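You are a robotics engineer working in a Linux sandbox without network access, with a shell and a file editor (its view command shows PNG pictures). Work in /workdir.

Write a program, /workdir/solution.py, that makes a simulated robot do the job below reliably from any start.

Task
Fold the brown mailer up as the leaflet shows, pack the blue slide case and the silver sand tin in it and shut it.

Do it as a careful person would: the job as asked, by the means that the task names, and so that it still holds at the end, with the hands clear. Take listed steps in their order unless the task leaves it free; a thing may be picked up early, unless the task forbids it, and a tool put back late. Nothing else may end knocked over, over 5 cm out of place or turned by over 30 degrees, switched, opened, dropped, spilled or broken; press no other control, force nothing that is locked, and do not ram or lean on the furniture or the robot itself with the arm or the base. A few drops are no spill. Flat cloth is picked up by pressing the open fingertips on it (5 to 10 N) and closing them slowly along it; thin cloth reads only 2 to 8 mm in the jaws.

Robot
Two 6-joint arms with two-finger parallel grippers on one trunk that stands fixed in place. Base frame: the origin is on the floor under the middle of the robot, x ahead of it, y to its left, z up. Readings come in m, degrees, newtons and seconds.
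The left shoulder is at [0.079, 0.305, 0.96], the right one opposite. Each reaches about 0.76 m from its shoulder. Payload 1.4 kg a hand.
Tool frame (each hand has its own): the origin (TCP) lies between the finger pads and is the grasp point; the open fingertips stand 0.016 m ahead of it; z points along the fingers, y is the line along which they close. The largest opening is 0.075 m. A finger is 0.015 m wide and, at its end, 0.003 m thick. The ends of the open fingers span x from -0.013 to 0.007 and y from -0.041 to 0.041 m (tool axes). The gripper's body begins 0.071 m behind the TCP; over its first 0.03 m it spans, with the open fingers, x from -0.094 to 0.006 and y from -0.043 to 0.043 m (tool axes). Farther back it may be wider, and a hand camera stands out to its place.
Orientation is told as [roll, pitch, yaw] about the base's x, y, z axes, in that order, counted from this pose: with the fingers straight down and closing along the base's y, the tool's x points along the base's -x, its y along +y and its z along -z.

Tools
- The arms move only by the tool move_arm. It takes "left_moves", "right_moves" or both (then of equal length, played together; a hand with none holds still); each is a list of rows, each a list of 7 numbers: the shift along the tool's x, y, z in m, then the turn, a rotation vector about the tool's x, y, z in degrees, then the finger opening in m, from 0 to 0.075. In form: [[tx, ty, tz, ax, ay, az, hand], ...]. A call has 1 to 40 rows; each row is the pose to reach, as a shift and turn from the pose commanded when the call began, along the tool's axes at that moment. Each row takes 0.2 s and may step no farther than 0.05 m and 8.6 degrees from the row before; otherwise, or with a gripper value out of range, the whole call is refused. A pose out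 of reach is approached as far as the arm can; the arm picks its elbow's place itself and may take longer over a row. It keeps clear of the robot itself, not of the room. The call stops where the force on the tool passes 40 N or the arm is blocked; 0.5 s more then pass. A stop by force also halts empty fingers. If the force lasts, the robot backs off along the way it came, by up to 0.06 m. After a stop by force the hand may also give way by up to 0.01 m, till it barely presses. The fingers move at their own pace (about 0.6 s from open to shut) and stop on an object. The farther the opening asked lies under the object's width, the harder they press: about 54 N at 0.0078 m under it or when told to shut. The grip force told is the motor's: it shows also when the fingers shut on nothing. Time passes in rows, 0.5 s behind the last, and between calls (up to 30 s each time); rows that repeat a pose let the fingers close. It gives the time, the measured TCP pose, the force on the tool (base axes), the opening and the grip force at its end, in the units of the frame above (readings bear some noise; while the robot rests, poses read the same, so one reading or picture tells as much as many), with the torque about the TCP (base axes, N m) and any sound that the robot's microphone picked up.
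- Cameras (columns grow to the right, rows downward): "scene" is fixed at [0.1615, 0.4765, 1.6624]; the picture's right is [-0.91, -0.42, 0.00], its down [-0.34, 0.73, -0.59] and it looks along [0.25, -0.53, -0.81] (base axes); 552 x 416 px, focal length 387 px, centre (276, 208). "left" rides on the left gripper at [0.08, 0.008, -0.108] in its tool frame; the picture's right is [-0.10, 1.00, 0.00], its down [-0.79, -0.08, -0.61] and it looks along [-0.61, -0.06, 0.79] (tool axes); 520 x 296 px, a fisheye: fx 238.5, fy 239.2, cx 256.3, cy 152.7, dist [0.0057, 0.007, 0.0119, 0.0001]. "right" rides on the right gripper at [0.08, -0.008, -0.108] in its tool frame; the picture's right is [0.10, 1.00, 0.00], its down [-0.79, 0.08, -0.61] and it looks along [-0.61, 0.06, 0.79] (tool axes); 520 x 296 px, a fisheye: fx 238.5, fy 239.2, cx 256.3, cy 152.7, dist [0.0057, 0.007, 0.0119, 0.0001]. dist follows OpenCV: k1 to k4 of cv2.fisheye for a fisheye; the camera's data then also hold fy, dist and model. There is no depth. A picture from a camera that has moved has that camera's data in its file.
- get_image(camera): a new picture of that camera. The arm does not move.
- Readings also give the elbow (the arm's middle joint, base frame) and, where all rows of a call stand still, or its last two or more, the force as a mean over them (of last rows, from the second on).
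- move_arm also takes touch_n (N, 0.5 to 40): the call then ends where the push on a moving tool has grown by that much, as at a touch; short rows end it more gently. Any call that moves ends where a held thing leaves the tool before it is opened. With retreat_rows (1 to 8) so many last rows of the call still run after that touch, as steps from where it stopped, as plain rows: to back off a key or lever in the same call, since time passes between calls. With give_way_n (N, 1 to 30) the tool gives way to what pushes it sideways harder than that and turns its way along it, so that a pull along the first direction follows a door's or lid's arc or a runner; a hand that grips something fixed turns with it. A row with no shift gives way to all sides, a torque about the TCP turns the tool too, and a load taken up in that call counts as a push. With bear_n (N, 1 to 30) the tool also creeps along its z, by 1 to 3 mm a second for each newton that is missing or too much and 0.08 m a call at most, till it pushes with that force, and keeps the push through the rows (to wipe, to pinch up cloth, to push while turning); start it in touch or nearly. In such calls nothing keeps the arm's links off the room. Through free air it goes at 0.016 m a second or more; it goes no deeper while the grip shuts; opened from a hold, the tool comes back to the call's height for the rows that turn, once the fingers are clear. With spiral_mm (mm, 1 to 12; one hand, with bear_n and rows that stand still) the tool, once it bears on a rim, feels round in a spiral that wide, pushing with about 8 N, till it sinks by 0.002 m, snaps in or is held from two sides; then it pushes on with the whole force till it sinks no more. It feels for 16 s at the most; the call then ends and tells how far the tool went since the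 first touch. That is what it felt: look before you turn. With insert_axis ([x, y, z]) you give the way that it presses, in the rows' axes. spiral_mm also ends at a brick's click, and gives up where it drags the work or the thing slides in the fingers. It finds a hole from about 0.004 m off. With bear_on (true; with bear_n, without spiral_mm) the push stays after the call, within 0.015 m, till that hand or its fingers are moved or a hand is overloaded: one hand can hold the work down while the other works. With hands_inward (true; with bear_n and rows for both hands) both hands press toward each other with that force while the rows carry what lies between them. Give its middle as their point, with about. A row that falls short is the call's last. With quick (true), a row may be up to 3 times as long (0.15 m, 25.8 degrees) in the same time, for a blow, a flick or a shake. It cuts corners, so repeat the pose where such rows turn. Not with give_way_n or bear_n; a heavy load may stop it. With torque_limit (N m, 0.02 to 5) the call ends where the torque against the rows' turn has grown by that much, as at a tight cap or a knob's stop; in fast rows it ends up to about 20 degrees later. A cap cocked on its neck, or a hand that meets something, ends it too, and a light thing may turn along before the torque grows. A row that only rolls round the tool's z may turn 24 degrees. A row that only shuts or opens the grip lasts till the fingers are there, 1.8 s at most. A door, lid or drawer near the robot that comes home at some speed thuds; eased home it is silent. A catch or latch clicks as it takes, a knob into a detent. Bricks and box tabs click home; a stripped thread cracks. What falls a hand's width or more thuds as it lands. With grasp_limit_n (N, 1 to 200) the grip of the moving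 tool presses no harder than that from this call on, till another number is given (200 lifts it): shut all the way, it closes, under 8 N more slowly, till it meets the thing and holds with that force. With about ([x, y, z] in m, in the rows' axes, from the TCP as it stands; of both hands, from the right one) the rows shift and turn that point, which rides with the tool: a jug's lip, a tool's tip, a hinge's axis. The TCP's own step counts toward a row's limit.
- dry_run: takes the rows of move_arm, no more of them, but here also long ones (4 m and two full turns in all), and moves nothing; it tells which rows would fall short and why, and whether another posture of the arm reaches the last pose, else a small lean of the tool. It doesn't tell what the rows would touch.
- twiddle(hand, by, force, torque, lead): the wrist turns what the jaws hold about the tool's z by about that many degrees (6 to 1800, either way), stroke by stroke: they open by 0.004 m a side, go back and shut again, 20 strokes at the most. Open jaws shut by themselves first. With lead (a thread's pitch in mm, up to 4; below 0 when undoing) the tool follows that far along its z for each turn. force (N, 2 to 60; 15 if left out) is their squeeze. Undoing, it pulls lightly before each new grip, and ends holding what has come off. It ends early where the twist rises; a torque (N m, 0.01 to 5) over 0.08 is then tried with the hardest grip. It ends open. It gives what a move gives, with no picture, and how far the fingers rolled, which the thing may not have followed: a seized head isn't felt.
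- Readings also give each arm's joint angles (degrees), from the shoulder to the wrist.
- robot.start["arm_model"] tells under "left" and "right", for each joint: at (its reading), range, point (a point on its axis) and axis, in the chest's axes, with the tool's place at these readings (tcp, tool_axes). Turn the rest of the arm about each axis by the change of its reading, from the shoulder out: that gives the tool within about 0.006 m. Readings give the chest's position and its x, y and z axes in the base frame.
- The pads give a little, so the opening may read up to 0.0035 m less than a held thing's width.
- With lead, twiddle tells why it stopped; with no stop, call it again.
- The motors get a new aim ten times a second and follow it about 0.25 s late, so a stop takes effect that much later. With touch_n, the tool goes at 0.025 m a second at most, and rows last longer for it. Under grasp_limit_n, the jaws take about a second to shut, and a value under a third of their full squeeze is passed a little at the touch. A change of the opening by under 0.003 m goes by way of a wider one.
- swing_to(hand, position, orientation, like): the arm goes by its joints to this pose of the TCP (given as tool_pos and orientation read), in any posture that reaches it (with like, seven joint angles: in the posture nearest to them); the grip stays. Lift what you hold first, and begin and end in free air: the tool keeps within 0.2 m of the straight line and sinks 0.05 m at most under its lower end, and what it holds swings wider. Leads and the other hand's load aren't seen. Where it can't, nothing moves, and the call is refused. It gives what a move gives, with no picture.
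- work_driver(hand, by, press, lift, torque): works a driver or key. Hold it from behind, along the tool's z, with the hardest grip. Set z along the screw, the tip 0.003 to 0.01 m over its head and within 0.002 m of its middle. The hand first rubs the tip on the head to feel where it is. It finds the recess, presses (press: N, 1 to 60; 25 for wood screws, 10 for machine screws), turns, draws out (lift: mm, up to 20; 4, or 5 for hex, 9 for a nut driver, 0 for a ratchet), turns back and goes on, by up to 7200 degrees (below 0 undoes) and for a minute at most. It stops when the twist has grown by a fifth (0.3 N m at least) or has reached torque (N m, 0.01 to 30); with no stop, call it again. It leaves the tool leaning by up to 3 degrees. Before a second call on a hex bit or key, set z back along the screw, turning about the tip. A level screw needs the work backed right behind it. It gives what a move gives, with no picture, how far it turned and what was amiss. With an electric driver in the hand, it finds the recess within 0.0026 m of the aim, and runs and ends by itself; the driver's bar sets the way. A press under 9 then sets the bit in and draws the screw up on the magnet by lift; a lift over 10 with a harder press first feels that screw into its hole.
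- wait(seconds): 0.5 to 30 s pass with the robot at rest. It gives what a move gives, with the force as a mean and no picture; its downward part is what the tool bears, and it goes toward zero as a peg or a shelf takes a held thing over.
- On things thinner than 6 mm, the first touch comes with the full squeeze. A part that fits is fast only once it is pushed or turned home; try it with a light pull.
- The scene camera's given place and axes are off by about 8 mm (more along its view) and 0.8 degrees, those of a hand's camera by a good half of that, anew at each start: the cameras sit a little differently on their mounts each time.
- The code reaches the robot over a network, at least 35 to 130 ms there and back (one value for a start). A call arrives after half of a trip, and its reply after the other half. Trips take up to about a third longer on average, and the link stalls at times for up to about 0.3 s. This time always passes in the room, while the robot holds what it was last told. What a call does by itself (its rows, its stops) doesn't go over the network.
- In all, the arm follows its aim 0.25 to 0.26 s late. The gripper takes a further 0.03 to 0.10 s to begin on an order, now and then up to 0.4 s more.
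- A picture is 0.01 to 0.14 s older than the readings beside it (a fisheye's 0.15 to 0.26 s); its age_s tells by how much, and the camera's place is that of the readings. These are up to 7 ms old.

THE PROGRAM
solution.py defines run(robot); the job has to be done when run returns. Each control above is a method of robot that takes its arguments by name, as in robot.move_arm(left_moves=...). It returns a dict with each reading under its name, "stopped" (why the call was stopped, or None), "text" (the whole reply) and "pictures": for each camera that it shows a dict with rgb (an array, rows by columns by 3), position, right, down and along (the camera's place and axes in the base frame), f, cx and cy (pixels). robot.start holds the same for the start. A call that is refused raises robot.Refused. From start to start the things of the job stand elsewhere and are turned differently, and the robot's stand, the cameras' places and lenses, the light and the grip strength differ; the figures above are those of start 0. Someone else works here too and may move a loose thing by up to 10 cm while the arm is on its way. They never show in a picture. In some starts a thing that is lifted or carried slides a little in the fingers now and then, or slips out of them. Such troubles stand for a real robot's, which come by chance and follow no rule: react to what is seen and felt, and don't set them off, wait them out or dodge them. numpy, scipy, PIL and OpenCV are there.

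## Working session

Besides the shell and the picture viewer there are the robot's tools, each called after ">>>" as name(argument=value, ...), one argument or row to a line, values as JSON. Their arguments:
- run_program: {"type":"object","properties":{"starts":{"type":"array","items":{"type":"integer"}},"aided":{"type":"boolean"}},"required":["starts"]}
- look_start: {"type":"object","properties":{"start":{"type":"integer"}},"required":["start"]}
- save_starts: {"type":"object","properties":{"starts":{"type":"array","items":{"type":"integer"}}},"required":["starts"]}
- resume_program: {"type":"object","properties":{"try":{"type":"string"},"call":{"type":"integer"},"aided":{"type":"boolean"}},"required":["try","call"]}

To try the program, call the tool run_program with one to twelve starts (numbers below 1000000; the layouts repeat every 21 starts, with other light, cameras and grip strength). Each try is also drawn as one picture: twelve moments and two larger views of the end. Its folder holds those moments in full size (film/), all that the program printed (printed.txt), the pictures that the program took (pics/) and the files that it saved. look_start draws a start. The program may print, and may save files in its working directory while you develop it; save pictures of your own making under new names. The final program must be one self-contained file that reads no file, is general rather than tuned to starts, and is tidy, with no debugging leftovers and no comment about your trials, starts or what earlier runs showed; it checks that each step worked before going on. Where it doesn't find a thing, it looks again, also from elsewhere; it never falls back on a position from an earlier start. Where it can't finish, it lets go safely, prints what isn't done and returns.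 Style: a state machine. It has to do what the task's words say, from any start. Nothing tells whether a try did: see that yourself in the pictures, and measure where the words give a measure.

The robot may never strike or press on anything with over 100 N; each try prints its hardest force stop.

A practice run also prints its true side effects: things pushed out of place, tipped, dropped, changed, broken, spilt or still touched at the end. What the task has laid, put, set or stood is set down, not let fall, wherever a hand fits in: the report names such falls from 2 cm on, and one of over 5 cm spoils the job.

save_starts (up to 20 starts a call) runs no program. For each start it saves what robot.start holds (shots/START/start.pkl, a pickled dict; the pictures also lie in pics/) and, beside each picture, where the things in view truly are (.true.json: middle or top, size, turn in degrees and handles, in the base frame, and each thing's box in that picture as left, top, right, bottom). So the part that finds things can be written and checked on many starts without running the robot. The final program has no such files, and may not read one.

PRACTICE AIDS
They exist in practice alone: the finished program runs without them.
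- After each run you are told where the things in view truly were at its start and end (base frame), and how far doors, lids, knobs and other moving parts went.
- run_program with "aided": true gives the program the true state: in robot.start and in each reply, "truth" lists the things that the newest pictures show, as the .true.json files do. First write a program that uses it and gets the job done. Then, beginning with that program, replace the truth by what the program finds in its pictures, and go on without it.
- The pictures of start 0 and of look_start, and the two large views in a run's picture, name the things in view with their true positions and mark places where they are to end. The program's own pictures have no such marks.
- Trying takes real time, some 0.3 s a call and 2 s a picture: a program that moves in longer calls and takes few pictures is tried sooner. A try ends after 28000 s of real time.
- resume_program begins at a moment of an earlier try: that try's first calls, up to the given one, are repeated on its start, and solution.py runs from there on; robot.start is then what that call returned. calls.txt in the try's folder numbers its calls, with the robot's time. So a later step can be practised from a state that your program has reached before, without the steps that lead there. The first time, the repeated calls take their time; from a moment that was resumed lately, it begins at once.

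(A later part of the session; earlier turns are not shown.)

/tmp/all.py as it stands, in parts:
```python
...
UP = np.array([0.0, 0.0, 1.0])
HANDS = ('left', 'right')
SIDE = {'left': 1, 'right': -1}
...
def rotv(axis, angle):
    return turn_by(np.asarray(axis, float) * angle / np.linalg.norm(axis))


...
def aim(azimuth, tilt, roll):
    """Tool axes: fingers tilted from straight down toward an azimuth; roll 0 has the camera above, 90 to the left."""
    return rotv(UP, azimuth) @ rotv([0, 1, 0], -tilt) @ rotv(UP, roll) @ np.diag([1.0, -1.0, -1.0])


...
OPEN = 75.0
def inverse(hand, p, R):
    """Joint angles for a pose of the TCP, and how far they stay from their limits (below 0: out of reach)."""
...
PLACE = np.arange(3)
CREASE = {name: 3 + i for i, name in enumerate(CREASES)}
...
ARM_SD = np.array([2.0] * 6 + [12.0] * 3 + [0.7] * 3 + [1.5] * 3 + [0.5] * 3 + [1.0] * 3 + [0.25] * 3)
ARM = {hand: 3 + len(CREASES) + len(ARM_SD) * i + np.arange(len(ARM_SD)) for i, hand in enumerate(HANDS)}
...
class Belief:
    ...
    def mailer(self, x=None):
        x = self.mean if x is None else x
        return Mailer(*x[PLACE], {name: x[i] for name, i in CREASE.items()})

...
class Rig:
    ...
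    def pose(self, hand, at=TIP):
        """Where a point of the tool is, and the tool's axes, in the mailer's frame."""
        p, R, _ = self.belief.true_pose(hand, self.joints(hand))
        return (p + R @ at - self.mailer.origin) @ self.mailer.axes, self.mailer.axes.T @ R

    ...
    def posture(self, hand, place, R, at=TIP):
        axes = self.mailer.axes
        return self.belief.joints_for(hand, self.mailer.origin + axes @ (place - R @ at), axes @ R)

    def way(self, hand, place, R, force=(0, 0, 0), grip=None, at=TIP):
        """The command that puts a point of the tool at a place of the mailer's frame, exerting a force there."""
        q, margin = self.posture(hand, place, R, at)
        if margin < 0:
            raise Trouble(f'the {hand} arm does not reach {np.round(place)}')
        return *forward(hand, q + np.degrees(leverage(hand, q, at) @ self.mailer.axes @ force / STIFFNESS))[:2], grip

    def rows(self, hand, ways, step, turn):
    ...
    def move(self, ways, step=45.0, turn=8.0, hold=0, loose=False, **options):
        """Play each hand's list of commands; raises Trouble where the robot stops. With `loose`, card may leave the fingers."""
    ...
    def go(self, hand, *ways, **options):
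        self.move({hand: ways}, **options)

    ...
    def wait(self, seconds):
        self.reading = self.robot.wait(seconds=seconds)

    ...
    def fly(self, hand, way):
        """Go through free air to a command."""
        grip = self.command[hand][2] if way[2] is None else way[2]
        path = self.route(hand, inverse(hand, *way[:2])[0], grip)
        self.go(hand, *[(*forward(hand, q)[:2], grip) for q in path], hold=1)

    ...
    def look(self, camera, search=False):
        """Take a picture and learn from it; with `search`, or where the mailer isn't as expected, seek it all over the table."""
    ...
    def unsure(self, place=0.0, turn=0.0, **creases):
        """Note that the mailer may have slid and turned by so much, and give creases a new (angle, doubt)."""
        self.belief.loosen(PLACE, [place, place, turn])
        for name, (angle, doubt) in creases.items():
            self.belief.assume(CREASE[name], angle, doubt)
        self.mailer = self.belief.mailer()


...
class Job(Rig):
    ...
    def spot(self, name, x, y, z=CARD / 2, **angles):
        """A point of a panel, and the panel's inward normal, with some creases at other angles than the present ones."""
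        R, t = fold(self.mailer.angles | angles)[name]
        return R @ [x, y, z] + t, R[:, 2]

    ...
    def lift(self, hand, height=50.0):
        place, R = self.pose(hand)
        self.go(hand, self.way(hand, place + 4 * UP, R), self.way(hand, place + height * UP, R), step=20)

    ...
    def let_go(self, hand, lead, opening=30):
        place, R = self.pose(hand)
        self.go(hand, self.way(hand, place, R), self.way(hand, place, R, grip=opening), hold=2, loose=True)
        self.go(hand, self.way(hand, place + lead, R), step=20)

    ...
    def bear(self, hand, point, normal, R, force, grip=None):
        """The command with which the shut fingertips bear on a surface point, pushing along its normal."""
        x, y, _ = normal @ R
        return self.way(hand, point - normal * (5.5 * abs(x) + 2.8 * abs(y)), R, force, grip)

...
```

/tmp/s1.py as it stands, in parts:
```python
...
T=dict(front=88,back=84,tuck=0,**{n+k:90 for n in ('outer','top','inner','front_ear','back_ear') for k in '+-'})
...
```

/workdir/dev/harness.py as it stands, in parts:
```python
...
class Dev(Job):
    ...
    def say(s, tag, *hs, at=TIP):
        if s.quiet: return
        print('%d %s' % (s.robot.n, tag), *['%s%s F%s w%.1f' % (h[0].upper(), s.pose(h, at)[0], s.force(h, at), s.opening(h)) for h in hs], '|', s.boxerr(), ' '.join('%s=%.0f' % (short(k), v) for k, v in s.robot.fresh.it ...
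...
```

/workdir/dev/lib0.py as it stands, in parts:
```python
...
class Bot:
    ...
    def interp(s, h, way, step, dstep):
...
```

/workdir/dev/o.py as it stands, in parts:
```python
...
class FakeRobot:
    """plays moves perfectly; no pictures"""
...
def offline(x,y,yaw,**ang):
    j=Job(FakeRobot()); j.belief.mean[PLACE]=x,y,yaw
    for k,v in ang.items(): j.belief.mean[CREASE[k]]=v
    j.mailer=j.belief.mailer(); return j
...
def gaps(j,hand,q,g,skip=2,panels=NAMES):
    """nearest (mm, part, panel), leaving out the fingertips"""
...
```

```bash
cd /workdir; cat > /tmp/s2.py <<'E'
exec(open('/tmp/s1.py').read().split('side=1')[0])
T.update({'wing+':94,'wing-':94}); del T['tuck']
for X in (350,420):
    for psi,roll,th in itertools.product((35,55,70),(180,),(0,)):
        for t in (10,40,70,102):
            j2=offline(X,0,-90,**T,tuck=t,lid=th*t/100)
            P,n=j2.spot('tuck',42,247)
            R=rotv([1,0,0],t+th*t/100-6)@aim(180,psi,roll)
            q,m=j2.posture('right',P,R); print(X,psi,roll,t,q,round(m))
    for roll,az in itertools.product((180,),(90,130)):
        for th,t,tilt in ((0,53,20),(25,62,20),(45,80,30),(60,110,45),(75,100,45)):
            j2=offline(X,0,-90,**T,tuck=t,lid=th)
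            P,n=j2.spot('tuck',0,253,-3)
            q,m=j2.posture('right',P,aim(az,tilt,roll)); print(roll,az,th,P,q,round(m),gaps(j2,'right',q,0,skip=1)[0])
E
time python3 /tmp/s2.py
```

```text
350 35 180 10 [ 28.7  21.9  88.3  48.1  61.6 -57. ] 40
350 35 180 40 [ 37.3   1.8 125.    6.9  79.7 -59.3] 50
350 35 180 70 [ 46.4   4.5 151.8 -45.1  97.9 -71.3] 23
350 35 180 102 [  49.5   50.3  154.1 -119.5  104.3  -94.7] -32
350 55 180 10 [ 21.   16.9 103.9  29.1  41.4 -57.2] 39
350 55 180 40 [ 26.6   1.5 134.4  -9.8  53.9 -62.6] 41
350 55 180 70 [ 32.4   7.9 156.5 -58.3  65.5 -75. ] 18
350 55 180 102 [  34.5   49.4  157.3 -120.4   69.4  -93.6] -32
350 70 180 10 [ 16.1  16.9 114.7   8.6  26.4 -51.3] 24
350 70 180 40 [ 19.5   7.6 138.2 -25.9  34.7 -61. ] 33
350 70 180 70 [ 22.6  16.2 154.3 -67.4  41.5 -75.2] 21
350 70 180 102 [  23.7   46.8  154.4 -114.1   43.7  -93.5] -26
180 90 0 [  0.   51.8 192.8] [ 43.   34.4  66.4  64.3 103.5  41.2] 24 (4, 'fin1', 'tuck')
180 90 25 [  0.   -3.6 172.4] [ 48.4  25.4  84.7  56.4 104.8  46.6] 32 (10, 'fin1', 'tuck')
180 90 45 [  0.  -34.8 134.2] [ 55.9  18.2 105.5  38.4 114.5  52. ] 50 (15, 'fin1', 'tuck')
180 90 60 [  0.  -37.   96.7] [ 62.5  18.  121.2  16.  128.9  53.7] 49 (6, 'fin1', 'lid')
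180 90 75 [  0.  -47.5  71.7] [ 64.1  20.9 124.1  11.4 129.5  55.6] 48 (4, 'fin1', 'lid')
180 130 0 [  0.   51.8 192.8] [41.3 31.3 71.6 57.1 90.5  1.3] 31 (5, 'fin1', 'tuck')
180 130 25 [  0.   -3.6 172.4] [46.7 22.3 89.6 48.2 92.3  6.3] 40 (11, 'fin1', 'tuck')
180 130 45 [  0.  -34.8 134.2] [ 51.1  11.9 115.1  23.5  95.5   9.6] 60 (11, 'fin1', 'tuck')
180 130 60 [  0.  -37.   96.7] [ 53.1   8.7 137.6 -10.5  99.2   9.3] 37 (4, 'fin1', 'lid')
180 130 75 [  0.  -47.5  71.7] [ 54.7  12.3 141.1 -17.5 100.3  10.5] 34 (3, 'fin1', 'lid')
420 35 180 10 [ 24.5  37.9  63.7  58.9  60.1 -61.5] 29
420 35 180 40 [ 30.8  13.9 110.7  10.   75.  -64. ] 54
420 35 180 70 [ 37.1  14.1 139.7 -42.8  89.3 -74.7] 35
420 35 180 102 [  39.3   49.1  143.1 -107.1   94.2  -93.8] -19
420 55 180 10 [ 17.8  31.9  81.9  39.6  39.8 -61.6] 38
420 55 180 40 [ 21.7  14.5 118.5  -4.6  50.  -66.4] 48
420 55 180 70 [ 25.5  17.6 142.  -52.5  58.9 -77.3] 33
420 55 180 102 [  26.8   47.7  144.1 -105.6   61.7  -93.1] -18
420 70 180 10 [ 13.6  30.9  93.4  20.1  24.8 -56. ] 23
420 70 180 40 [ 15.9  19.9 121.  -18.2  31.6 -64.4] 30
420 70 180 70 [ 18.   24.6 138.3 -58.4  37.  -77. ] 30
420 70 180 102 [ 18.7  46.9 139.4 -99.6  38.6 -93.1] -12
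180 90 0 [  0.   51.8 192.8] [ 37.4  53.1  34.   76.8 102.   35.7] 11 (4, 'fin1', 'tuck')
180 90 25 [  0.   -3.6 172.4] [ 41.7  37.1  66.7  61.  103.2  40. ] 27 (10, 'fin1', 'tuck')
180 90 45 [  0.  -34.8 134.2] [ 47.7  26.4  94.1  38.2 111.7  43.6] 50 (15, 'fin1', 'tuck')
180 90 60 [  0.  -37.   96.7] [ 53.   24.1 113.4  11.5 124.4  43.2] 54 (6, 'fin1', 'lid')
180 90 75 [  0.  -47.5  71.7] [ 54.3  26.4 116.8   6.6 125.1  44.6] 53 (4, 'fin1', 'lid')
180 130 0 [  0.   51.8 192.8] [35.9 48.6 42.7 68.8 88.6 -3.8] 19 (5, 'fin1', 'tuck')
180 130 25 [  0.   -3.6 172.4] [40.1 34.2 71.7 54.  90.   0.1] 34 (11, 'fin1', 'tuck')
180 130 45 [  0.  -34.8 134.2] [ 43.   21.5 102.4  26.1  91.5   2.6] 62 (11, 'fin1', 'tuck')
180 130 60 [  0.  -37.   96.7] [ 43.7  17.3 126.5  -8.7  92.6   2.6] 49 (4, 'fin1', 'lid')
180 130 75 [  0.  -47.5  71.7] [ 44.9  20.1 130.2 -15.2  93.5   3.5] 45 (3, 'fin1', 'lid')
real	0m0.499s
user	0m0.658s
sys	0m0.044s
```

```bash
cd /workdir; ls pics | head -40; ls runs/00*/pics | head -40
```

```text
a.png
leaf1.png
sheet0.png
sheet1.png
runs/002_start1/pics:
000_left.json
000_left.png
000_right.json
000_right.png
000_scene.json
000_scene.png

runs/003_start14/pics:
000_left.json
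000_left.png
000_right.json
000_right.png
000_scene.json
000_scene.png
002_right.json
002_right.png
004_right.json
004_right.png
006_right.json
006_right.png
009_right.json
009_right.png
011_right.json
011_right.png
013_right.json
013_right.png
014_scene.json
014_scene.png

runs/004_start14/pics:
000_left.json
000_left.png
000_right.json
000_right.png
000_scene.json
000_scene.png
002_right.json
002_right.png
005_right.json
```

View /workdir/pics/leaf1.png

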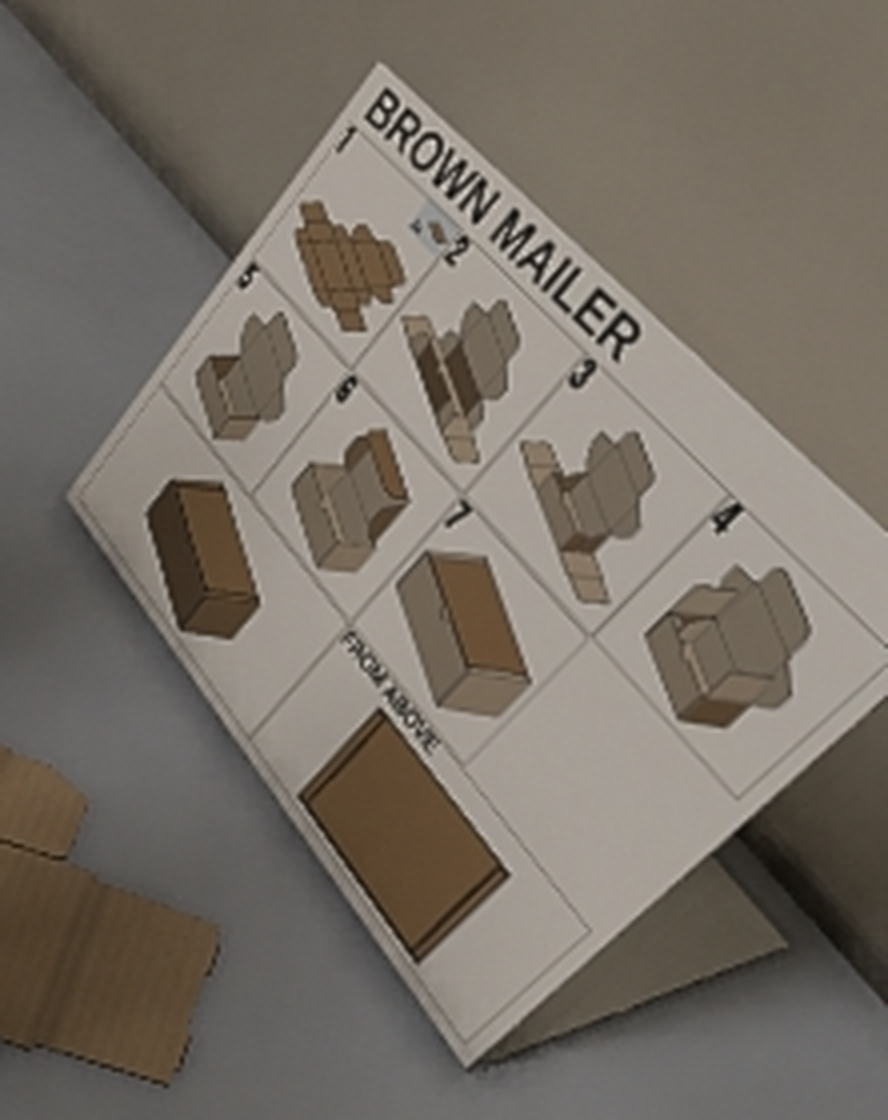

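```bash
cd /workdir; cat > src/i_lid.py <<'E'
    # ------------------------------------------------------------ lid
    def lean(self):
        return self.mailer.angles['back'] + self.mailer.angles['lid'] - 90

    def pinch_lid(self, hand, place, R):
        """Grip the upright lid from above."""
        self.fly(hand, self.way(hand, place - 90 * R[:, 2], R, grip=OPEN))
        self.look(hand)
        place, R = place(), R
        self.go(hand, self.way(hand, place, R, grip=OPEN), step=20)

    def fold_wing(self, side, upto=162):
        holder, hand, name = HANDS[side < 0], HANDS[side > 0], 'wing' + '-+'[side > 0]

        def grasp():
            return self.spot('lid', -48 * side, 200)[0], rotv([1, 0, 0], self.lean()) @ aim(90 - 90 * side, 35, 180)

        def axes(angle):
            return aim(90 + side * np.interp(angle, [0, 160], [105, 35]), 55, 180)

        def at(angle):
            point, normal = self.spot(name, 121 * side, 178, 0, **{name: angle})
            force = normal * np.clip(28 + 0.5 * angle, 0, max(1.7 * angle, 0)) / 44
            return self.bear(hand, point, normal, axes(angle), force), self.way(holder, held, R, -force - UP)

        def sweep(angles, **options):
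            ways = [at(angle) for angle in angles]
            self.move({hand: [way[0] for way in ways], holder: [way[1] for way in ways]}, step=15, **options)

        held, R = grasp()
        self.fly(holder, self.way(holder, held - 90 * R[:, 2], R, grip=OPEN))
        self.look(holder)
        self.fly(hand, self.way(hand, self.spot(name, 155 * side, 182, -25)[0], axes(0), grip=0))
        self.look(hand)
        held, R = grasp()
        self.go(holder, self.way(holder, held, R), step=20)
        self.go(holder, *[self.way(holder, held, R, grip=w) for w in (45, 25, 12, 0)], hold=3, loose=True)
        self.say('pinched', holder)
        self.go(hand, self.way(hand, self.spot(name, 121 * side, 178, -16)[0], axes(0)), step=15)
        for part in (range(0, 61, 10), range(70, 121, 10), range(130, upto, 8)):
            sweep(part)
            self.say('sweep', hand, holder)
        sweep([upto], hold=8)
        self.say('swept', hand, holder)
        sweep([145, 130, 115, 100, 85])
        self.go(hand, self.way(hand, self.spot(name, 130 * side, 178, -30, **{name: 85})[0], axes(85)), hold=1)
        self.let_go(holder, -90 * R[:, 2], 50)
        self.unsure(3, 2, lid=(0, 3), tuck=(12, 5), **{name: (95, 8)})
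        self.look(hand)
        self.look(holder)

    def hold_wall(self, side):
        """Press a side wall down with both fingertips."""
        hand, R, at = HANDS[side > 0], aim(90 + 90 * side, 57, 0), np.array([-4.0, 0, 16])
        self.fly(hand, self.way(hand, (110 * side, -5, 95), R, grip=60, at=at))
        self.look(hand)
        place = np.array([86.5 * side, -5, 66])
        self.go(hand, self.way(hand, place + 7 * UP, R, at=at), step=15)
        self.go(hand, self.way(hand, place, R, at=at), self.way(hand, place, R, -13 * UP, at=at), step=5)
        self.say('holding', hand, at=at)

    def bend_tuck(self, side=1):
        hand = HANDS[side > 0]

        def at(tuck, lid=0.0, back=0.0, grip=None):
            lid += self.mailer.angles['lid']
            R = rotv([1, 0, 0], self.mailer.angles['back'] - 90 + lid + tuck) @ aim(90 + 90 * side, 45, 180)
            push = np.clip(2.6 * (tuck - 15), 0, 43 + 0.78 * tuck) / 105
            return self.way(hand, self.spot('tuck', 42 * side, 246, tuck=tuck, lid=lid)[0] - back * R[:, 2], R, (0, push, 0), grip)

        self.hold_wall(-side)
        self.fly(hand, at(self.mailer.angles['tuck'], back=70, grip=OPEN))
        self.look(hand)
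        start = self.mailer.angles['tuck']
        self.go(hand, at(start), step=20)
        self.go(hand, *[at(start, grip=w) for w in (45, 25, 12, 0)], hold=3, loose=True)
        self.say('pinched', hand)
        self.go(hand, *[at(a, -a / 9) for a in range(25, 91, 8)], turn=5, hold=5)
        self.say('bent', hand)
        self.go(hand, *[at(a, -a / 18) for a in range(80, 44, -9)], turn=5)
        R = self.pose(hand)[1]
        self.let_go(hand, -65 * R[:, 2], 20)
        self.unsure(1.5, 1, lid=(0, 3), tuck=(45, 8))
        self.look(hand)

    def close(self, side=1):
        hand, angles = HANDS[side > 0], dict(self.mailer.angles)

        def at(lean, tuck, gap=0.0, grip=None):
            lid = lean + 90 - angles['back']
            point, normal = self.spot('tuck', 0, 255, -gap, lid=lid, tuck=tuck)
            along = np.cross(normal, [1, 0, 0])
            moments = [np.clip(2.6 * (a - angles[n]), 0, 44 + 0.8 * a) for n, a in (('lid', lid), ('tuck', tuck))]
            push = moments[1] / 33
            drag = (moments[0] - push * (33 + 104.7 * np.cos(np.radians(tuck)))) / (104.7 * np.sin(np.radians(tuck)))
            R = aim(90 + 20 * side, np.interp(lean + tuck, [50, 160], [15, 48]), 180)
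            return self.bear(hand, point, normal, R, (push * normal - drag * along) * (gap == 0), grip)

        lean, tuck = self.lean(), angles['tuck']
        self.fly(hand, at(lean, tuck, 25, 0))
        self.look(hand)
        self.go(hand, at(lean, tuck, 4), step=10)
        for part in (((5, tuck + 5), (15, tuck + 9), (25, tuck + 14)), ((35, 66), (43, 75), (48, 85)), ((51, 96), (54, 106)), ((60, 107), (66, 105), (71, 101))):
            self.go(hand, *[at(*p) for p in part], step=6)
            self.say('close', hand)
        self.unsure(1, 1, lid=(77, 5), tuck=(100, 5))
        self.look(hand)
        place, R = self.pose(hand)
        self.go(hand, self.way(hand, place + [0, -12, 6], R), self.way(hand, place + [0, -20, 45], R), step=6, hold=2)
        self.say('off', hand)
        self.go(hand, self.way(hand, (0, -30, 125), R), self.way(hand, (0, -30, 66), R), self.way(hand, (0, -30, 65), R, -6 * UP), step=8, hold=3)
        self.say('pressed', hand)
        self.lift(hand, 70)
        self.wait(3)
        self.say('left', hand)
        self.unsure(1, 1, lid=(90, 5), tuck=(88, 5))
        self.look(hand)

E
python3 - <<'E'
s=open('/workdir/src/i_lid.py').read()
a=s.index("    def pinch_lid"); b=s.index("    def fold_wing")
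open('/workdir/src/i_lid.py','w').write(s[:a]+s[b:])
E
./mk "-swap:-1 fold_wing:1 fold_wing:-1 bend_tuck close" 041/fold_side-1
```

```text
/workdir/runs/041_start6/ck_fold_side-1.pkl call 170
```

>>> resume_program(
  try="041_start6",
  call=170,
  aided=true,
)

```text
start 6: the program ran to its end; ended at 399 s after 4 calls; force stops 0; side effects: none; picture: runs/042_start6/film.png
truly, at the start (base frame, m): brown mailer middle [0.461, 0.053, 0.741], turned 172.0 degrees; blue slide case middle [0.496, 0.336, 0.749], turned 46.0 degrees; brown mailer inside top [0.46, 0.049, 0.743], turned 172.0 degrees; silver sand tin middle [0.424, -0.367, 0.749], turned -23.0 degrees; brown mailer right lid wing middle [0.337, -0.1, 0.741], turned to 0.0 degrees (shut 90.0, open 0.0); brown mailer right back ear middle [0.341, -0.014, 0.741], turned to 0.0 degrees (shut 90.0, open 0.0); brown mailer lid middle [0.436, -0.114, 0.741], turned to -0.0 degrees (shut 90.0, open 0.0); brown mailer tuck flap middle [0.424, -0.194, 0.741], turned to -0.0 degrees (shut 90.0, open 0.0); brown mailer back wall middle [0.448, -0.032, 0.741], turned to -0.0 degrees (shut 90.0, open 0.0); brown mailer right outer wall middle [0.342, 0.071, 0.741], turned to -0.0 degrees (shut 90.0, open 0.0); brown mailer right wall top middle [0.308, 0.076, 0.741], turned to 0.0 degrees (shut 90.0, open 0.0); brown mailer right inner wall middle [0.274, 0.081, 0.741], turned to 0.0 degrees (shut 90.0, open 0.0); brown mailer left lid wing middle [0.535, -0.129, 0.741], turned to 0.0 degrees (shut 90.0, open 0.0); brown mailer left back ear middle [0.556, -0.046, 0.741], turned to 0.0 degrees (shut 90.0, open 0.0); brown mailer right front ear middle [0.366, 0.152, 0.741], turned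 to -0.0 degrees (shut 90.0, open 0.0); brown mailer front wall middle [0.473, 0.137, 0.741], turned to 0.0 degrees (shut 90.0, open 0.0)
truly, at the end (base frame, m): brown mailer middle [0.429, -0.003, 0.741], turned -90.0 degrees; blue slide case middle [0.496, 0.336, 0.749], turned 46.0 degrees; brown mailer inside top [0.433, -0.003, 0.743], turned -90.0 degrees; silver sand tin middle [0.424, -0.367, 0.749], turned -23.0 degrees; brown mailer right wall top middle [0.429, -0.088, 0.805], turned to 86.1 degrees (shut 90.0, open 0.0); brown mailer right lid wing middle [0.496, -0.103, 0.856], turned to 0.1 degrees (shut 90.0, open 0.0); brown mailer right outer wall middle [0.429, -0.091, 0.773], turned to 89.6 degrees (shut 90.0, open 0.0); brown mailer left wall top middle [0.43, 0.083, 0.805], turned to 84.8 degrees (shut 90.0, open 0.0); brown mailer left front ear middle [0.4, 0.083, 0.771], turned to 89.5 degrees (shut 90.0, open 0.0); brown mailer right inner wall middle [0.429, -0.084, 0.774], turned to 93.2 degrees (shut 90.0, open 0.0); brown mailer left lid wing middle [0.497, 0.097, 0.856], turned to -1.1 degrees (shut 90.0, open 0.0); brown mailer left outer wall middle [0.43, 0.086, 0.773], turned to 89.6 degrees (shut 90.0, open 0.0); brown mailer right back ear middle [0.462, -0.088, 0.774], turned to 89.4 degrees (shut 90.0, open 0.0); brown mailer left inner wall middle [0.43, 0.079, 0.774], turned to 94.5 degrees (shut 90.0, open 0.0); brown mailer left back ear middle [0.463, 0.082, 0.774], turned to 89.4 degrees (shut 90.0, open 0.0); brown mailer front wall middle [0.375, -0.002, 0.773], turned to 90.3 degrees (shut 90.0, open 0.0)
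truly, parts that move: brown mailer right lid wing turns from 90 (shut) to 0 (open) degrees: 0 at the start, 0 to 0.2 on the way, 0.1 at the end; brown mailer right back ear turns from 90 (shut) to 0 (open) degrees: 0 at the start, 0 to 89.5 on the way, 89.4 at the end; brown mailer lid turns from 90 (shut) to 0 (open) degrees: -0 at the start, -1.7 to 1.1 on the way, -0.8 at the end; brown mailer tuck flap turns from 90 (shut) to 0 (open) degrees: -0 at the start, -0 to 16.1 on the way, 16.1 at the end; brown mailer back wall turns from 90 (shut) to 0 (open) degrees: -0 at the start, -0 to 89.6 on the way, 83.8 at the end; brown mailer right outer wall turns from 90 (shut) to 0 (open) degrees: -0 at the start, -0 to 89.9 on the way, 89.6 at the end; brown mailer right wall top turns from 90 (shut) to 0 (open) degrees: 0 at the start, 0 to 86.1 on the way, 86.1 at the end; brown mailer right inner wall turns from 90 (shut) to 0 (open) degrees: 0 at the start, 0 to 108.5 on the way, 93.2 at the end
CHECKPOINT swap-1 call 174 t=399
call 174 Traceback (most recent call last):
  File "solution.py", line 1281, in dev_run
    f, *args = name.split(':'); getattr(j, f)(*[eval(a) for a in args]); name = name.replace(':', '').replace("'", '')
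                                ~~~~~~~~~~~~~^^^^^^^^^^^^^^^^^^^^^^^^^^
  File "solution.py", line 1139, in fold_wing
    self.fly(holder, self.way(holder, held - 90 * R[:, 2], R, grip=OPEN))
                     ~~~~~~~~^^^^^^^^^^^^^^^^^^^^^^^^^^^^^^^^^^^^^^^^^^^
  File "solution.py", line 656, in way
    raise Trouble(f'the {hand} arm does not reach {np.round(place)}')
<run_path>.Trouble: the left arm does not reach [-100.   78.  220.]
```

```bash
cd /workdir; cat >> dev/o.py <<'E'
class Dry(Job):
    """plays steps offline; records reach margins"""
    def __init__(s,x,y,yaw,seed=0,**ang):
        Job.__init__(s,FakeRobot()); s.belief.mean[PLACE]=x,y,yaw; s.worst=(99,); s.low=(99,)
        if seed:
            r=np.random.default_rng(seed)
            for h in HANDS: s.belief.mean[ARM[h]]=r.normal(size=len(ARM_SD))*ARM_SD
        for k,v in ang.items(): s.belief.mean[CREASE[k]]=v
        s.mailer=s.belief.mailer()
        for h in HANDS: s.command[h]=(np.array([300.,420*SIDE[h],930]),aim(0,0,180),OPEN)
    def read_pose(s,h): return s.command[h][:2] if hasattr(s,'command') else Job.read_pose(s,h)
    def opening(s,h): return max(s.command[h][2],2.) if hasattr(s,'command') else OPEN
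    def move(s,ways,step=45.,turn=8.,**k):
        for h in ways:
            for row in s.rows(h,ways[h],step,turn):
                q,m=inverse(h,*row[:2]); s.command[h]=row
                if m<s.worst[0]: s.worst=(round(m),h,np.round(q),np.round(s.pose(h)[0]))
        s.clicks+=2
    def look(s,*a,**k): return 1.
    def say(s,*a,**k): pass
    def save(s,*a): pass
    def wait(s,*a): pass
    def touch_table(s,*a): return 0.
def dry(steps,places,ang={},seeds=(0,1,2,3)):
    for P in places:
        for seed in seeds:
            j=Dry(*P,seed,**ang); out=[]
            for st in steps.split():
                f,*a=st.split(':'); j.worst=(99,)
                try: getattr(j,f)(*map(eval,a)); out.append('%s %s'%(st,j.worst[0] if j.worst[0]>6 else j.worst))
                except Trouble as e: out.append('%s FAIL %s'%(st,e)); break
            print(P,seed,*out,sep=' | ')
TRAY=dict(front=88,back=84,tuck=16,**{n+k:90 for n in ('outer','top','inner','front_ear','back_ear') for k in '+-'})
E
python3 - <<'E'
s=open('/workdir/src/i_lid.py').read()
s=s.replace("aim(90 - 90 * side, 35, 180)","aim(90 - 90 * side, 45, 180)")
s=s.replace("self.fly(holder, self.way(holder, held - 90 * R[:, 2], R, grip=OPEN))","self.fly(holder, self.way(holder, held + [-85 * side, 4, 42], R, grip=OPEN))")
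s=s.replace("self.go(holder, self.way(holder, held, R), step=20)","self.go(holder, self.way(holder, held + [-22 * side, 3, 28], R), self.way(holder, held, R), step=20)")
s=s.replace("self.let_go(holder, -90 * R[:, 2], 50)","self.let_go(holder, (-22 * side, 3, 28), 50)\n        self.go(holder, self.way(holder, held + [-85 * side, 4, 42], R))")
open('/workdir/src/i_lid.py','w').write(s)
E
cat > /tmp/d.py <<'E'
exec(open('/workdir/dev/o.py').read())
dry('fold_wing:1 fold_wing:-1 bend_tuck close',[(350,0,-90),(390,0,-90),(430,0,-90)],TRAY)
E
time python3 /tmp/d.py
```

```text
(350, 0, -90) | 0 | fold_wing:1 9 | fold_wing:-1 (6, 'left', array([   4.,   34.,   80.,   82.,   37., -109.]), array([-156.,   73.,  183.])) | bend_tuck 14 | close 10
(350, 0, -90) | 1 | fold_wing:1 13 | fold_wing:-1 (5, 'left', array([   4.,   34.,   78.,   83.,   34., -109.]), array([-156.,   74.,  183.])) | bend_tuck 13 | close 9
(350, 0, -90) | 2 | fold_wing:1 11 | fold_wing:-1 (2, 'left', array([   4.,   36.,   79.,   86.,   33., -110.]), array([-157.,   74.,  183.])) | bend_tuck 13 | close 14
(350, 0, -90) | 3 | fold_wing:1 8 | fold_wing:-1 (0, 'left', array([  -2.,   45.,   66.,   88.,   35., -112.]), array([-153.,   88.,  183.])) | bend_tuck 12 | close 11
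(390, 0, -90) | 0 | fold_wing:1 (5, 'right', array([   3.,   52.,   61.,   83.,   37., -110.]), array([155.,  94., 126.])) | fold_wing:-1 (0, 'left', array([   3.,   44.,   61.,   88.,   37., -110.]), array([-156.,   83.,  187.])) | bend_tuck 16 | close FAIL the right arm does not reach [  0.  76. 214.]
(390, 0, -90) | 1 | fold_wing:1 12 | fold_wing:-1 (0, 'left', array([   4.,   44.,   59.,   88.,   34., -109.]), array([-155.,   88.,  187.])) | bend_tuck 15 | close FAIL the right arm does not reach [  0.  76. 214.]
(390, 0, -90) | 2 | fold_wing:1 8 | fold_wing:-1 (0, 'left', array([   4.,   46.,   60.,   88.,   33., -111.]), array([-155.,   99.,  185.])) | bend_tuck 16 | close FAIL the right arm does not reach [  0.  76. 214.]
(390, 0, -90) | 3 | fold_wing:1 7 | fold_wing:-1 FAIL the left arm does not reach [-155.   94.  126.]
(430, 0, -90) | 0 | fold_wing:1 FAIL the right arm does not reach [155.  94. 126.]
(430, 0, -90) | 1 | fold_wing:1 (4, 'right', array([  10.,   58.,   55.,   84.,   38., -107.]), array([155.,  94., 126.])) | fold_wing:-1 FAIL the left arm does not reach [-155.   94.  126.]
(430, 0, -90) | 2 | fold_wing:1 FAIL the right arm does not reach [155.  94. 126.]
(430, 0, -90) | 3 | fold_wing:1 FAIL the left arm does not reach [-133.   73.  189.]
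real	0m3.893s
user	0m3.989s
sys	0m0.044s
```

```bash
cd /workdir; python3 - <<'E'
s=open('/workdir/src/i_lid.py').read()
s=s.replace("[0, 160], [105, 35]","[0, 160], [78, 35]").replace("self.spot(name, 155 * side, 182, -25)","self.spot(name, 140 * side, 182, -28)")
s=s.replace("R = aim(90 + 20 * side, np.interp(lean + tuck, [50, 160], [15, 48]), 180)","R = aim(90 + side * np.interp(lean + tuck, [50, 140], [65, 20]), np.interp(lean + tuck, [50, 160], [36, 48]), 180)")
open('/workdir/src/i_lid.py','w').write(s)
E
time python3 /tmp/d.py
```

```text
(350, 0, -90) | 0 | fold_wing:1 23 | fold_wing:-1 25 | bend_tuck 14 | close 31
(350, 0, -90) | 1 | fold_wing:1 23 | fold_wing:-1 20 | bend_tuck 13 | close 29
(350, 0, -90) | 2 | fold_wing:1 21 | fold_wing:-1 25 | bend_tuck 13 | close 31
(350, 0, -90) | 3 | fold_wing:1 17 | fold_wing:-1 21 | bend_tuck 12 | close 35
(390, 0, -90) | 0 | fold_wing:1 19 | fold_wing:-1 19 | bend_tuck 16 | close 38
(390, 0, -90) | 1 | fold_wing:1 18 | fold_wing:-1 21 | bend_tuck 15 | close 35
(390, 0, -90) | 2 | fold_wing:1 15 | fold_wing:-1 19 | bend_tuck 16 | close 38
(390, 0, -90) | 3 | fold_wing:1 9 | fold_wing:-1 14 | bend_tuck 14 | close 42
(430, 0, -90) | 0 | fold_wing:1 10 | fold_wing:-1 10 | bend_tuck 14 | close 36
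(430, 0, -90) | 1 | fold_wing:1 9 | fold_wing:-1 13 | bend_tuck 16 | close 37
(430, 0, -90) | 2 | fold_wing:1 (6, 'left', array([  9.,  48.,  52.,  82.,  41., -79.]), array([-133.,   73.,  189.])) | fold_wing:-1 10 | bend_tuck 17 | close 38
(430, 0, -90) | 3 | fold_wing:1 FAIL the left arm does not reach [-133.   73.  189.]
real	0m6.475s
user	0m6.637s
sys	0m0.036s
```

```bash
cd /workdir; sed -i 's/\[-85 \* side, 4, 42\]/[-85 * side, 3, 32]/g' src/i_lid.py; ./mk "fold_wing:1 fold_wing:-1 bend_tuck close" 042/swap-1
```

```text
/workdir/runs/042_start6/ck_swap-1.pkl call 174
```

>>> resume_program(
  try="042_start6",
  call=174,
  aided=true,
)

```text
start 6: the program ran to its end; ended at 513 s after 62 calls; force stops 0; side effects: sample mailer flap is still touched; sample mailer left side is still touched; sample mailer left roll is still touched; picture: runs/043_start6/film.png
truly, at the start (base frame, m): brown mailer middle [0.461, 0.053, 0.741], turned 172.0 degrees; blue slide case middle [0.496, 0.336, 0.749], turned 46.0 degrees; brown mailer inside top [0.46, 0.049, 0.743], turned 172.0 degrees; silver sand tin middle [0.424, -0.367, 0.749], turned -23.0 degrees; brown mailer right lid wing middle [0.337, -0.1, 0.741], turned to 0.0 degrees (shut 90.0, open 0.0); brown mailer right back ear middle [0.341, -0.014, 0.741], turned to 0.0 degrees (shut 90.0, open 0.0); brown mailer lid middle [0.436, -0.114, 0.741], turned to -0.0 degrees (shut 90.0, open 0.0); brown mailer tuck flap middle [0.424, -0.194, 0.741], turned to -0.0 degrees (shut 90.0, open 0.0); brown mailer back wall middle [0.448, -0.032, 0.741], turned to -0.0 degrees (shut 90.0, open 0.0); brown mailer right outer wall middle [0.342, 0.071, 0.741], turned to -0.0 degrees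 (shut 90.0, open 0.0); brown mailer right wall top middle [0.308, 0.076, 0.741], turned to 0.0 degrees (shut 90.0, open 0.0); brown mailer right inner wall middle [0.274, 0.081, 0.741], turned to 0.0 degrees (shut 90.0, open 0.0); brown mailer left lid wing middle [0.535, -0.129, 0.741], turned to 0.0 degrees (shut 90.0, open 0.0); brown mailer left back ear middle [0.556, -0.046, 0.741], turned to 0.0 degrees (shut 90.0, open 0.0); brown mailer right front ear middle [0.366, 0.152, 0.741], turned to -0.0 degrees (shut 90.0, open 0.0); brown mailer front wall middle [0.473, 0.137, 0.741], turned to 0.0 degrees (shut 90.0, open 0.0)
truly, at the end (base frame, m): brown mailer middle [0.455, -0.006, 0.741], turned -75.0 degrees; blue slide case middle [0.496, 0.336, 0.749], turned 46.0 degrees; brown mailer inside top [0.459, -0.005, 0.743], turned -75.0 degrees; silver sand tin middle [0.424, -0.367, 0.749], turned -23.0 degrees; brown mailer left wall top middle [0.434, 0.076, 0.805], turned to 84.8 degrees (shut 90.0, open 0.0); brown mailer tuck flap middle [0.407, -0.019, 0.863], turned to 46.5 degrees (shut 90.0, open 0.0); brown mailer left lid wing middle [0.441, 0.068, 0.818], turned to 94.6 degrees (shut 90.0, open 0.0); brown mailer left outer wall middle [0.433, 0.08, 0.773], turned to 89.6 degrees (shut 90.0, open 0.0); brown mailer left inner wall middle [0.435, 0.073, 0.774], turned to 94.6 degrees (shut 90.0, open 0.0); brown mailer lid middle [0.474, -0.001, 0.836], turned to 59.2 degrees (shut 90.0, open 0.0); brown mailer front wall middle [0.404, -0.02, 0.773], turned to 91.2 degrees (shut 90.0, open 0.0); brown mailer back wall middle [0.511, 0.009, 0.773], turned to 83.5 degrees (shut 90.0, open 0.0); brown mailer right lid wing middle [0.479, -0.078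, 0.818], turned to 94.3 degrees (shut 90.0, open 0.0); brown mailer right wall top middle [0.477, -0.088, 0.805], turned to 86.1 degrees (shut 90.0, open 0.0); brown mailer right front ear middle [0.448, -0.096, 0.771], turned to 89.5 degrees (shut 90.0, open 0.0); brown mailer right inner wall middle [0.476, -0.085, 0.774], turned to 93.3 degrees (shut 90.0, open 0.0)
truly, parts that move: brown mailer right lid wing turns from 90 (shut) to 0 (open) degrees: 0 at the start, 0 to 172 on the way, 94.3 at the end; brown mailer right back ear turns from 90 (shut) to 0 (open) degrees: 0 at the start, 0 to 89.4 on the way, 89.4 at the end; brown mailer lid turns from 90 (shut) to 0 (open) degrees: -0 at the start, -7.4 to 86.4 on the way, 59.2 at the end; brown mailer tuck flap turns from 90 (shut) to 0 (open) degrees: -0 at the start, -0 to 86.1 on the way, 46.5 at the end; brown mailer back wall turns from 90 (shut) to 0 (open) degrees: -0 at the start, -0 to 91.2 on the way, 83.5 at the end; brown mailer right outer wall turns from 90 (shut) to 0 (open) degrees: -0 at the start, -0 to 89.6 on the way, 89.6 at the end; brown mailer right wall top turns from 90 (shut) to 0 (open) degrees: 0 at the start, 0 to 86.1 on the way, 86.1 at the end; brown mailer right inner wall turns from 90 (shut) to 0 (open) degrees: 0 at the start, 0 to 93.3 on the way, 93.3 at the end
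10 w-=95 o-=90 top-=85 i-=94 w+=94 be+=89 o+=90 top+=86
216 look right 0.64 box err 2 0 1.7 front=90(+1~0) back=84(+1~0) tuck=10(-1~1) w-=95(+0~2) be-=90(+0~3) o-=90(+0~1) top-=85(+5~3) i-=94(-3~3) w+=94(-3~2) top+=86(+4~3) i+=93(-4~2)
218 pinched R[ 42.6  68.4 191.8] F[-0.   0.  -0.1] w1.9 | box err 2 0 1.7 front=90 back=84 tuck=9 w-=95 be-=90 o-=90 top-=85 i-=94 w+=94 be+=89 top+=86
219 bent R[ 40.3  65.5 172.9] F[ 2.1 -2.2  1.1] w1.7 | box err 1 -2 0.7 front=90 back=84 lid=-7 tuck=86 w-=95 be-=90 o-=90 top-=85 i-=94 w+=94 be+=89 top+=86
223 look right 0.82 box err 1 -1 0.4 front=90(+1~0) back=84(+1~0) tuck=44(-1~1) w-=95(+0~2) fe-=90(+1~3) o-=90(+0~1) top-=85(+4~3) i-=94(-3~3) w+=94(-3~2) top+=86(+4~3) i+=93(-4~2)
CHECKPOINT bend_tuck call 223 t=484
225 look right 0.86 box err 0 -1 0.5 front=90(+1~0) back=84(+1~0) tuck=44(-2~1) w-=95(-0~2) fe-=90(+1~3) be-=90(+0~3) o-=90(+0~1) top-=85(+4~3) i-=94(-3~3) w+=94(-3~2) top+=86(+4~3)
227 close R[ -1.4 -15.  168.6] F[ 1.1 -1.7  0.7] w0.2 | box err 0 -1 0.5 front=90 back=91 lid=21 tuck=65 w-=95 fe-=90 be-=90 o-=90 top-=85 i-=94 w+=94 top+=86
228 close R[  2.3 -50.4 107.5] F[ 0.3  2.6 -1.4] w0.2 | box err 0 -1 0.5 front=90 back=91 lid=55 tuck=80 w-=95 fe-=90 be-=90 o-=90 top-=85 i-=94 w+=94 top+=86
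229 close R[  8.  -33.   98.9] F[-2.4  3.5 -2.1] w0.2 | box err -4 -14 -6.5 front=90 lid=68 tuck=78 w-=95 fe-=90 be-=90 o-=90 top-=85 i-=94 w+=94 fe+=90 top+=86
230 close R[  7.6 -38.5  71.8] F[-2.8  3.  -2.3] w0.2 | box err -4 -20 -10.5 front=90 lid=83 tuck=64 w-=95 fe-=90 be-=90 o-=90 top-=85 i-=94 w+=94 fe+=90 top+=86
231 look right 0.59 box err -4 -20 -10.5 front=90(+1~0) lid=83(-6~5) tuck=64(+36~5) w-=95(-0~2) o-=90(+1~1) top-=85(+4~3) i-=94(-3~3) w+=94(-3~2) fe+=90(-0~4) o+=90(-1~0) top+=86(+4~3) i+=93(-3~2)
232 off R[  6.6 -58.1 116.4] F[ 0.8 -1.6  1.6] w0.2 | box err -4 -20 -10.5 front=90 back=84 lid=62 tuck=50 w-=95 o-=90 top-=85 i-=94 w+=94 fe+=90 top+=86 i+=93
233 pressed R[  6.  -36.8  58.2] F[-1.   1.4 -5.9] w0.2 | box err -5 -28 -14.5 front=91 back=84 lid=86 tuck=62 w-=95 o-=90 top-=85 i-=95 w+=94 fe+=90 top+=86 i+=93
235 left R[  5.9 -37.2 127. ] F[ 0.4 -1.1  1.1] w0.2 | box err -5 -28 -14.5 front=91 back=84 lid=59 tuck=46 w-=95 o-=90 top-=85 i-=95 w+=94 fe+=90 top+=86 i+=93
236 look right 0.39 box err -5 -28 -14.5 front=91(-0~0) back=84(+1~0) lid=59(+31~5) tuck=46(+42~5) w-=95(-0~2) o-=90(+1~1) top-=85(+4~3) i-=95(-3~3) w+=94(-3~2) fe+=90(-0~4) top+=86(+4~3) i+=93(-4~2)
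CHECKPOINT close call 236 t=513
```

```bash
cd /workdir; cut -c1-150 runs/043_start6/printed.txt | head -40
```

```text
176 look left 0.67 box err 0 1 -0.1 front=90(+0~1) back=84(+0~1) tuck=16(+1~1) be-=89(+0~4) o-=90(+1~1) top-=85(+5~4) i-=94(-4~4) top+=86(+4~3) i+=93(
178 look right 0.81 box err -0 1 0.1 tuck=16(+2~1) be-=89(+0~4) o-=90(+1~1) top-=85(+4~4) i-=94(-5~4) be+=89(+0~4) o+=90(-1~1) top+=86(+4~3) i+=93(-3~
180 pinched L[-47.5  68.9 147.4] F[ 0.1 -0.1 -0.7] w1.7 | box err -0 1 0.1 back=84 tuck=3 be-=89 o-=90 top-=85 i-=94 be+=89 o+=90 top+=86
182 sweep R[103.3  31.9 129.1] F[-1.7 -0.4 -0.3] w0.2 L[-46.6  68.  147.6] F[ 1.   0.9 -1.4] w1.7 | box err 0 3 2.1 back=84 tuck=3 be-=89 top-=85 i-=9
183 sweep R[ 59.   28.9 129.5] F[ 0.1 -1.6  1.8] w0.2 L[-46.7  66.3 147.5] F[ 1.7  0.  -1. ] w1.7 | box err 1 4 1.1 back=84 tuck=3 be-=89 top-=85 i-=9
184 sweep R[ 40.6  47.8 128.9] F[-0.3  0.2  1.2] w0.2 L[-47.   65.6 147.2] F[ 1.  -0.7 -0.6] w2.1 | box err 1 5 1.1 back=84 tuck=2 be-=89 top-=85 i-=9
185 swept R[ 38.   52.8 129. ] F[-1.1  1.8 -0.4] w0.2 L[-47.3  65.3 147.2] F[ 0.8 -1.2 -0.9] w2.3 | box err 1 5 0.1 back=84 tuck=2 be-=89 top-=85 i-=9
191 look right 0.78 box err -2 0 0.6 front=90(+1~0) back=84(+0~0) tuck=10(+1~4) be-=89(+1~4) o-=90(+1~1) top-=85(+5~3) w+=94(-4~3) o+=90(-1~1) top+=86
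192 look left 0.75 box err -1 0 0.3 front=90(+1~0) back=84(+0~0) tuck=10(-1~2) be-=89(+1~4) o-=90(+1~1) top-=85(+5~3) i-=94(-4~3) w+=94(-5~3) o+=90(-1
CHECKPOINT fold_wing1 call 192 t=429
194 look right 0.75 box err -1 0 0.4 back=84(+0~0) tuck=10(-1~1) be-=89(+1~4) o-=90(+1~1) top-=85(+5~3) i-=94(-4~3) w+=94(-4~3) be+=89(+0~4) o+=90(-1~
196 look left 0.67 box err -1 0 0.4 back=84(+0~0) tuck=10(-1~1) be-=89(+1~4) o-=90(+1~1) top-=85(+5~3) i-=94(-4~3) w+=94(-4~3) be+=89(+0~4) o+=90(-1~1
198 pinched R[ 47.   68.4 146.3] F[0.6 0.1 0.7] w2.0 | box err -0 2 0.4 TILT 1 z1 back=84 tuck=3 be-=89 o-=90 top-=85 i-=94 w+=94 be+=89 o+=90 top+=86
200 sweep L[-105.2   33.1  128.4] F[ 1.1 -0.6  0.1] w0.0 R[ 46.   66.1 146.7] F[-0.5  0.7 -0.7] w2.2 | box err -1 3 -0.6 back=84 tuck=2 w-=52 be-=89 o
201 sweep L[-59.8  28.  131.9] F[ 3.9  3.2 -3. ] w0.0 R[ 45.8  65.9 146.8] F[-1.  -0.6 -0.3] w2.2 | box err -1 3 -0.6 back=84 tuck=2 w-=123 be-=89 o-=
202 sweep L[-40.8  47.2 131.2] F[ 2.3  3.5 -2.2] w0.0 R[ 45.7  63.7 146.4] F[-0.3 -1.4 -0.1] w2.1 | box err -1 5 0.4 back=84 tuck=2 w-=166 be-=89 o-=9
203 swept L[-38.8  52.2 130.6] F[ 2.4  4.  -2.9] w0.0 R[ 45.8  63.8 146.1] F[ 0.1 -1.7  0.1] w2.1 | box err -0 5 0.4 back=84 tuck=2 w-=172 be-=89 o-=9
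209 look left 0.75 box err 3 1 2.0 front=90(+1~0) back=84(+0~0) tuck=10(+2~5) w-=95(+2~6) o-=90(+1~1) top-=85(+5~3) i-=94(-4~3) w+=94(-4~3) be+=89(-0~
210 look right 0.79 box err 3 0 1.8 front=90(+1~0) back=84(+1~0) tuck=10(-1~1) w-=95(+2~6) o-=90(+1~1) top-=85(+5~3) i-=94(-4~3) w+=94(-3~2) be+=89(+0
CHECKPOINT fold_wing-1 call 210 t=457
212 look left 0.73 box err 2 0 1.8 front=90(+1~0) back=84(+1~0) tuck=10(-0~1) w-=95(+1~2) o-=90(+1~1) top-=85(+5~3) i-=94(-4~3) w+=94(-3~2) be+=89(+0~
214 holding L[-88.   -7.9  64.6] F[  1.2  -0.1 -13.4] w59.8 | box err 2 0 1.8 front=90 back=84 tuck=10 w-=95 o-=90 top-=85 i-=94 w+=94 be+=89 o+=90 to
216 look right 0.64 box err 2 0 1.7 front=90(+1~0) back=84(+1~0) tuck=10(-1~1) w-=95(+0~2) be-=90(+0~3) o-=90(+0~1) top-=85(+5~3) i-=94(-3~3) w+=94(-3
218 pinched R[ 42.6  68.4 191.8] F[-0.   0.  -0.1] w1.9 | box err 2 0 1.7 front=90 back=84 tuck=9 w-=95 be-=90 o-=90 top-=85 i-=94 w+=94 be+=89 top+=8
219 bent R[ 40.3  65.5 172.9] F[ 2.1 -2.2  1.1] w1.7 | box err 1 -2 0.7 front=90 back=84 lid=-7 tuck=86 w-=95 be-=90 o-=90 top-=85 i-=94 w+=94 be+=89 
223 look right 0.82 box err 1 -1 0.4 front=90(+1~0) back=84(+1~0) tuck=44(-1~1) w-=95(+0~2) fe-=90(+1~3) o-=90(+0~1) top-=85(+4~3) i-=94(-3~3) w+=94(-
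CHECKPOINT bend_tuck call 223 t=484
225 look right 0.86 box err 0 -1 0.5 front=90(+1~0) back=84(+1~0) tuck=44(-2~1) w-=95(-0~2) fe-=90(+1~3) be-=90(+0~3) o-=90(+0~1) top-=85(+4~3) i-=94(
227 close R[ -1.4 -15.  168.6] F[ 1.1 -1.7  0.7] w0.2 | box err 0 -1 0.5 front=90 back=91 lid=21 tuck=65 w-=95 fe-=90 be-=90 o-=90 top-=85 i-=94 w+=94
228 close R[  2.3 -50.4 107.5] F[ 0.3  2.6 -1.4] w0.2 | box err 0 -1 0.5 front=90 back=91 lid=55 tuck=80 w-=95 fe-=90 be-=90 o-=90 top-=85 i-=94 w+=94
229 close R[  8.  -33.   98.9] F[-2.4  3.5 -2.1] w0.2 | box err -4 -14 -6.5 front=90 lid=68 tuck=78 w-=95 fe-=90 be-=90 o-=90 top-=85 i-=94 w+=94 fe+=
230 close R[  7.6 -38.5  71.8] F[-2.8  3.  -2.3] w0.2 | box err -4 -20 -10.5 front=90 lid=83 tuck=64 w-=95 fe-=90 be-=90 o-=90 top-=85 i-=94 w+=94 fe+
231 look right 0.59 box err -4 -20 -10.5 front=90(+1~0) lid=83(-6~5) tuck=64(+36~5) w-=95(-0~2) o-=90(+1~1) top-=85(+4~3) i-=94(-3~3) w+=94(-3~2) fe+=
232 off R[  6.6 -58.1 116.4] F[ 0.8 -1.6  1.6] w0.2 | box err -4 -20 -10.5 front=90 back=84 lid=62 tuck=50 w-=95 o-=90 top-=85 i-=94 w+=94 fe+=90 top+
233 pressed R[  6.  -36.8  58.2] F[-1.   1.4 -5.9] w0.2 | box err -5 -28 -14.5 front=91 back=84 lid=86 tuck=62 w-=95 o-=90 top-=85 i-=95 w+=94 fe+=90 
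235 left R[  5.9 -37.2 127. ] F[ 0.4 -1.1  1.1] w0.2 | box err -5 -28 -14.5 front=91 back=84 lid=59 tuck=46 w-=95 o-=90 top-=85 i-=95 w+=94 fe+=90 top
236 look right 0.39 box err -5 -28 -14.5 front=91(-0~0) back=84(+1~0) lid=59(+31~5) tuck=46(+42~5) w-=95(-0~2) o-=90(+1~1) top-=85(+4~3) i-=95(-3~3) w
CHECKPOINT close call 236 t=513
```

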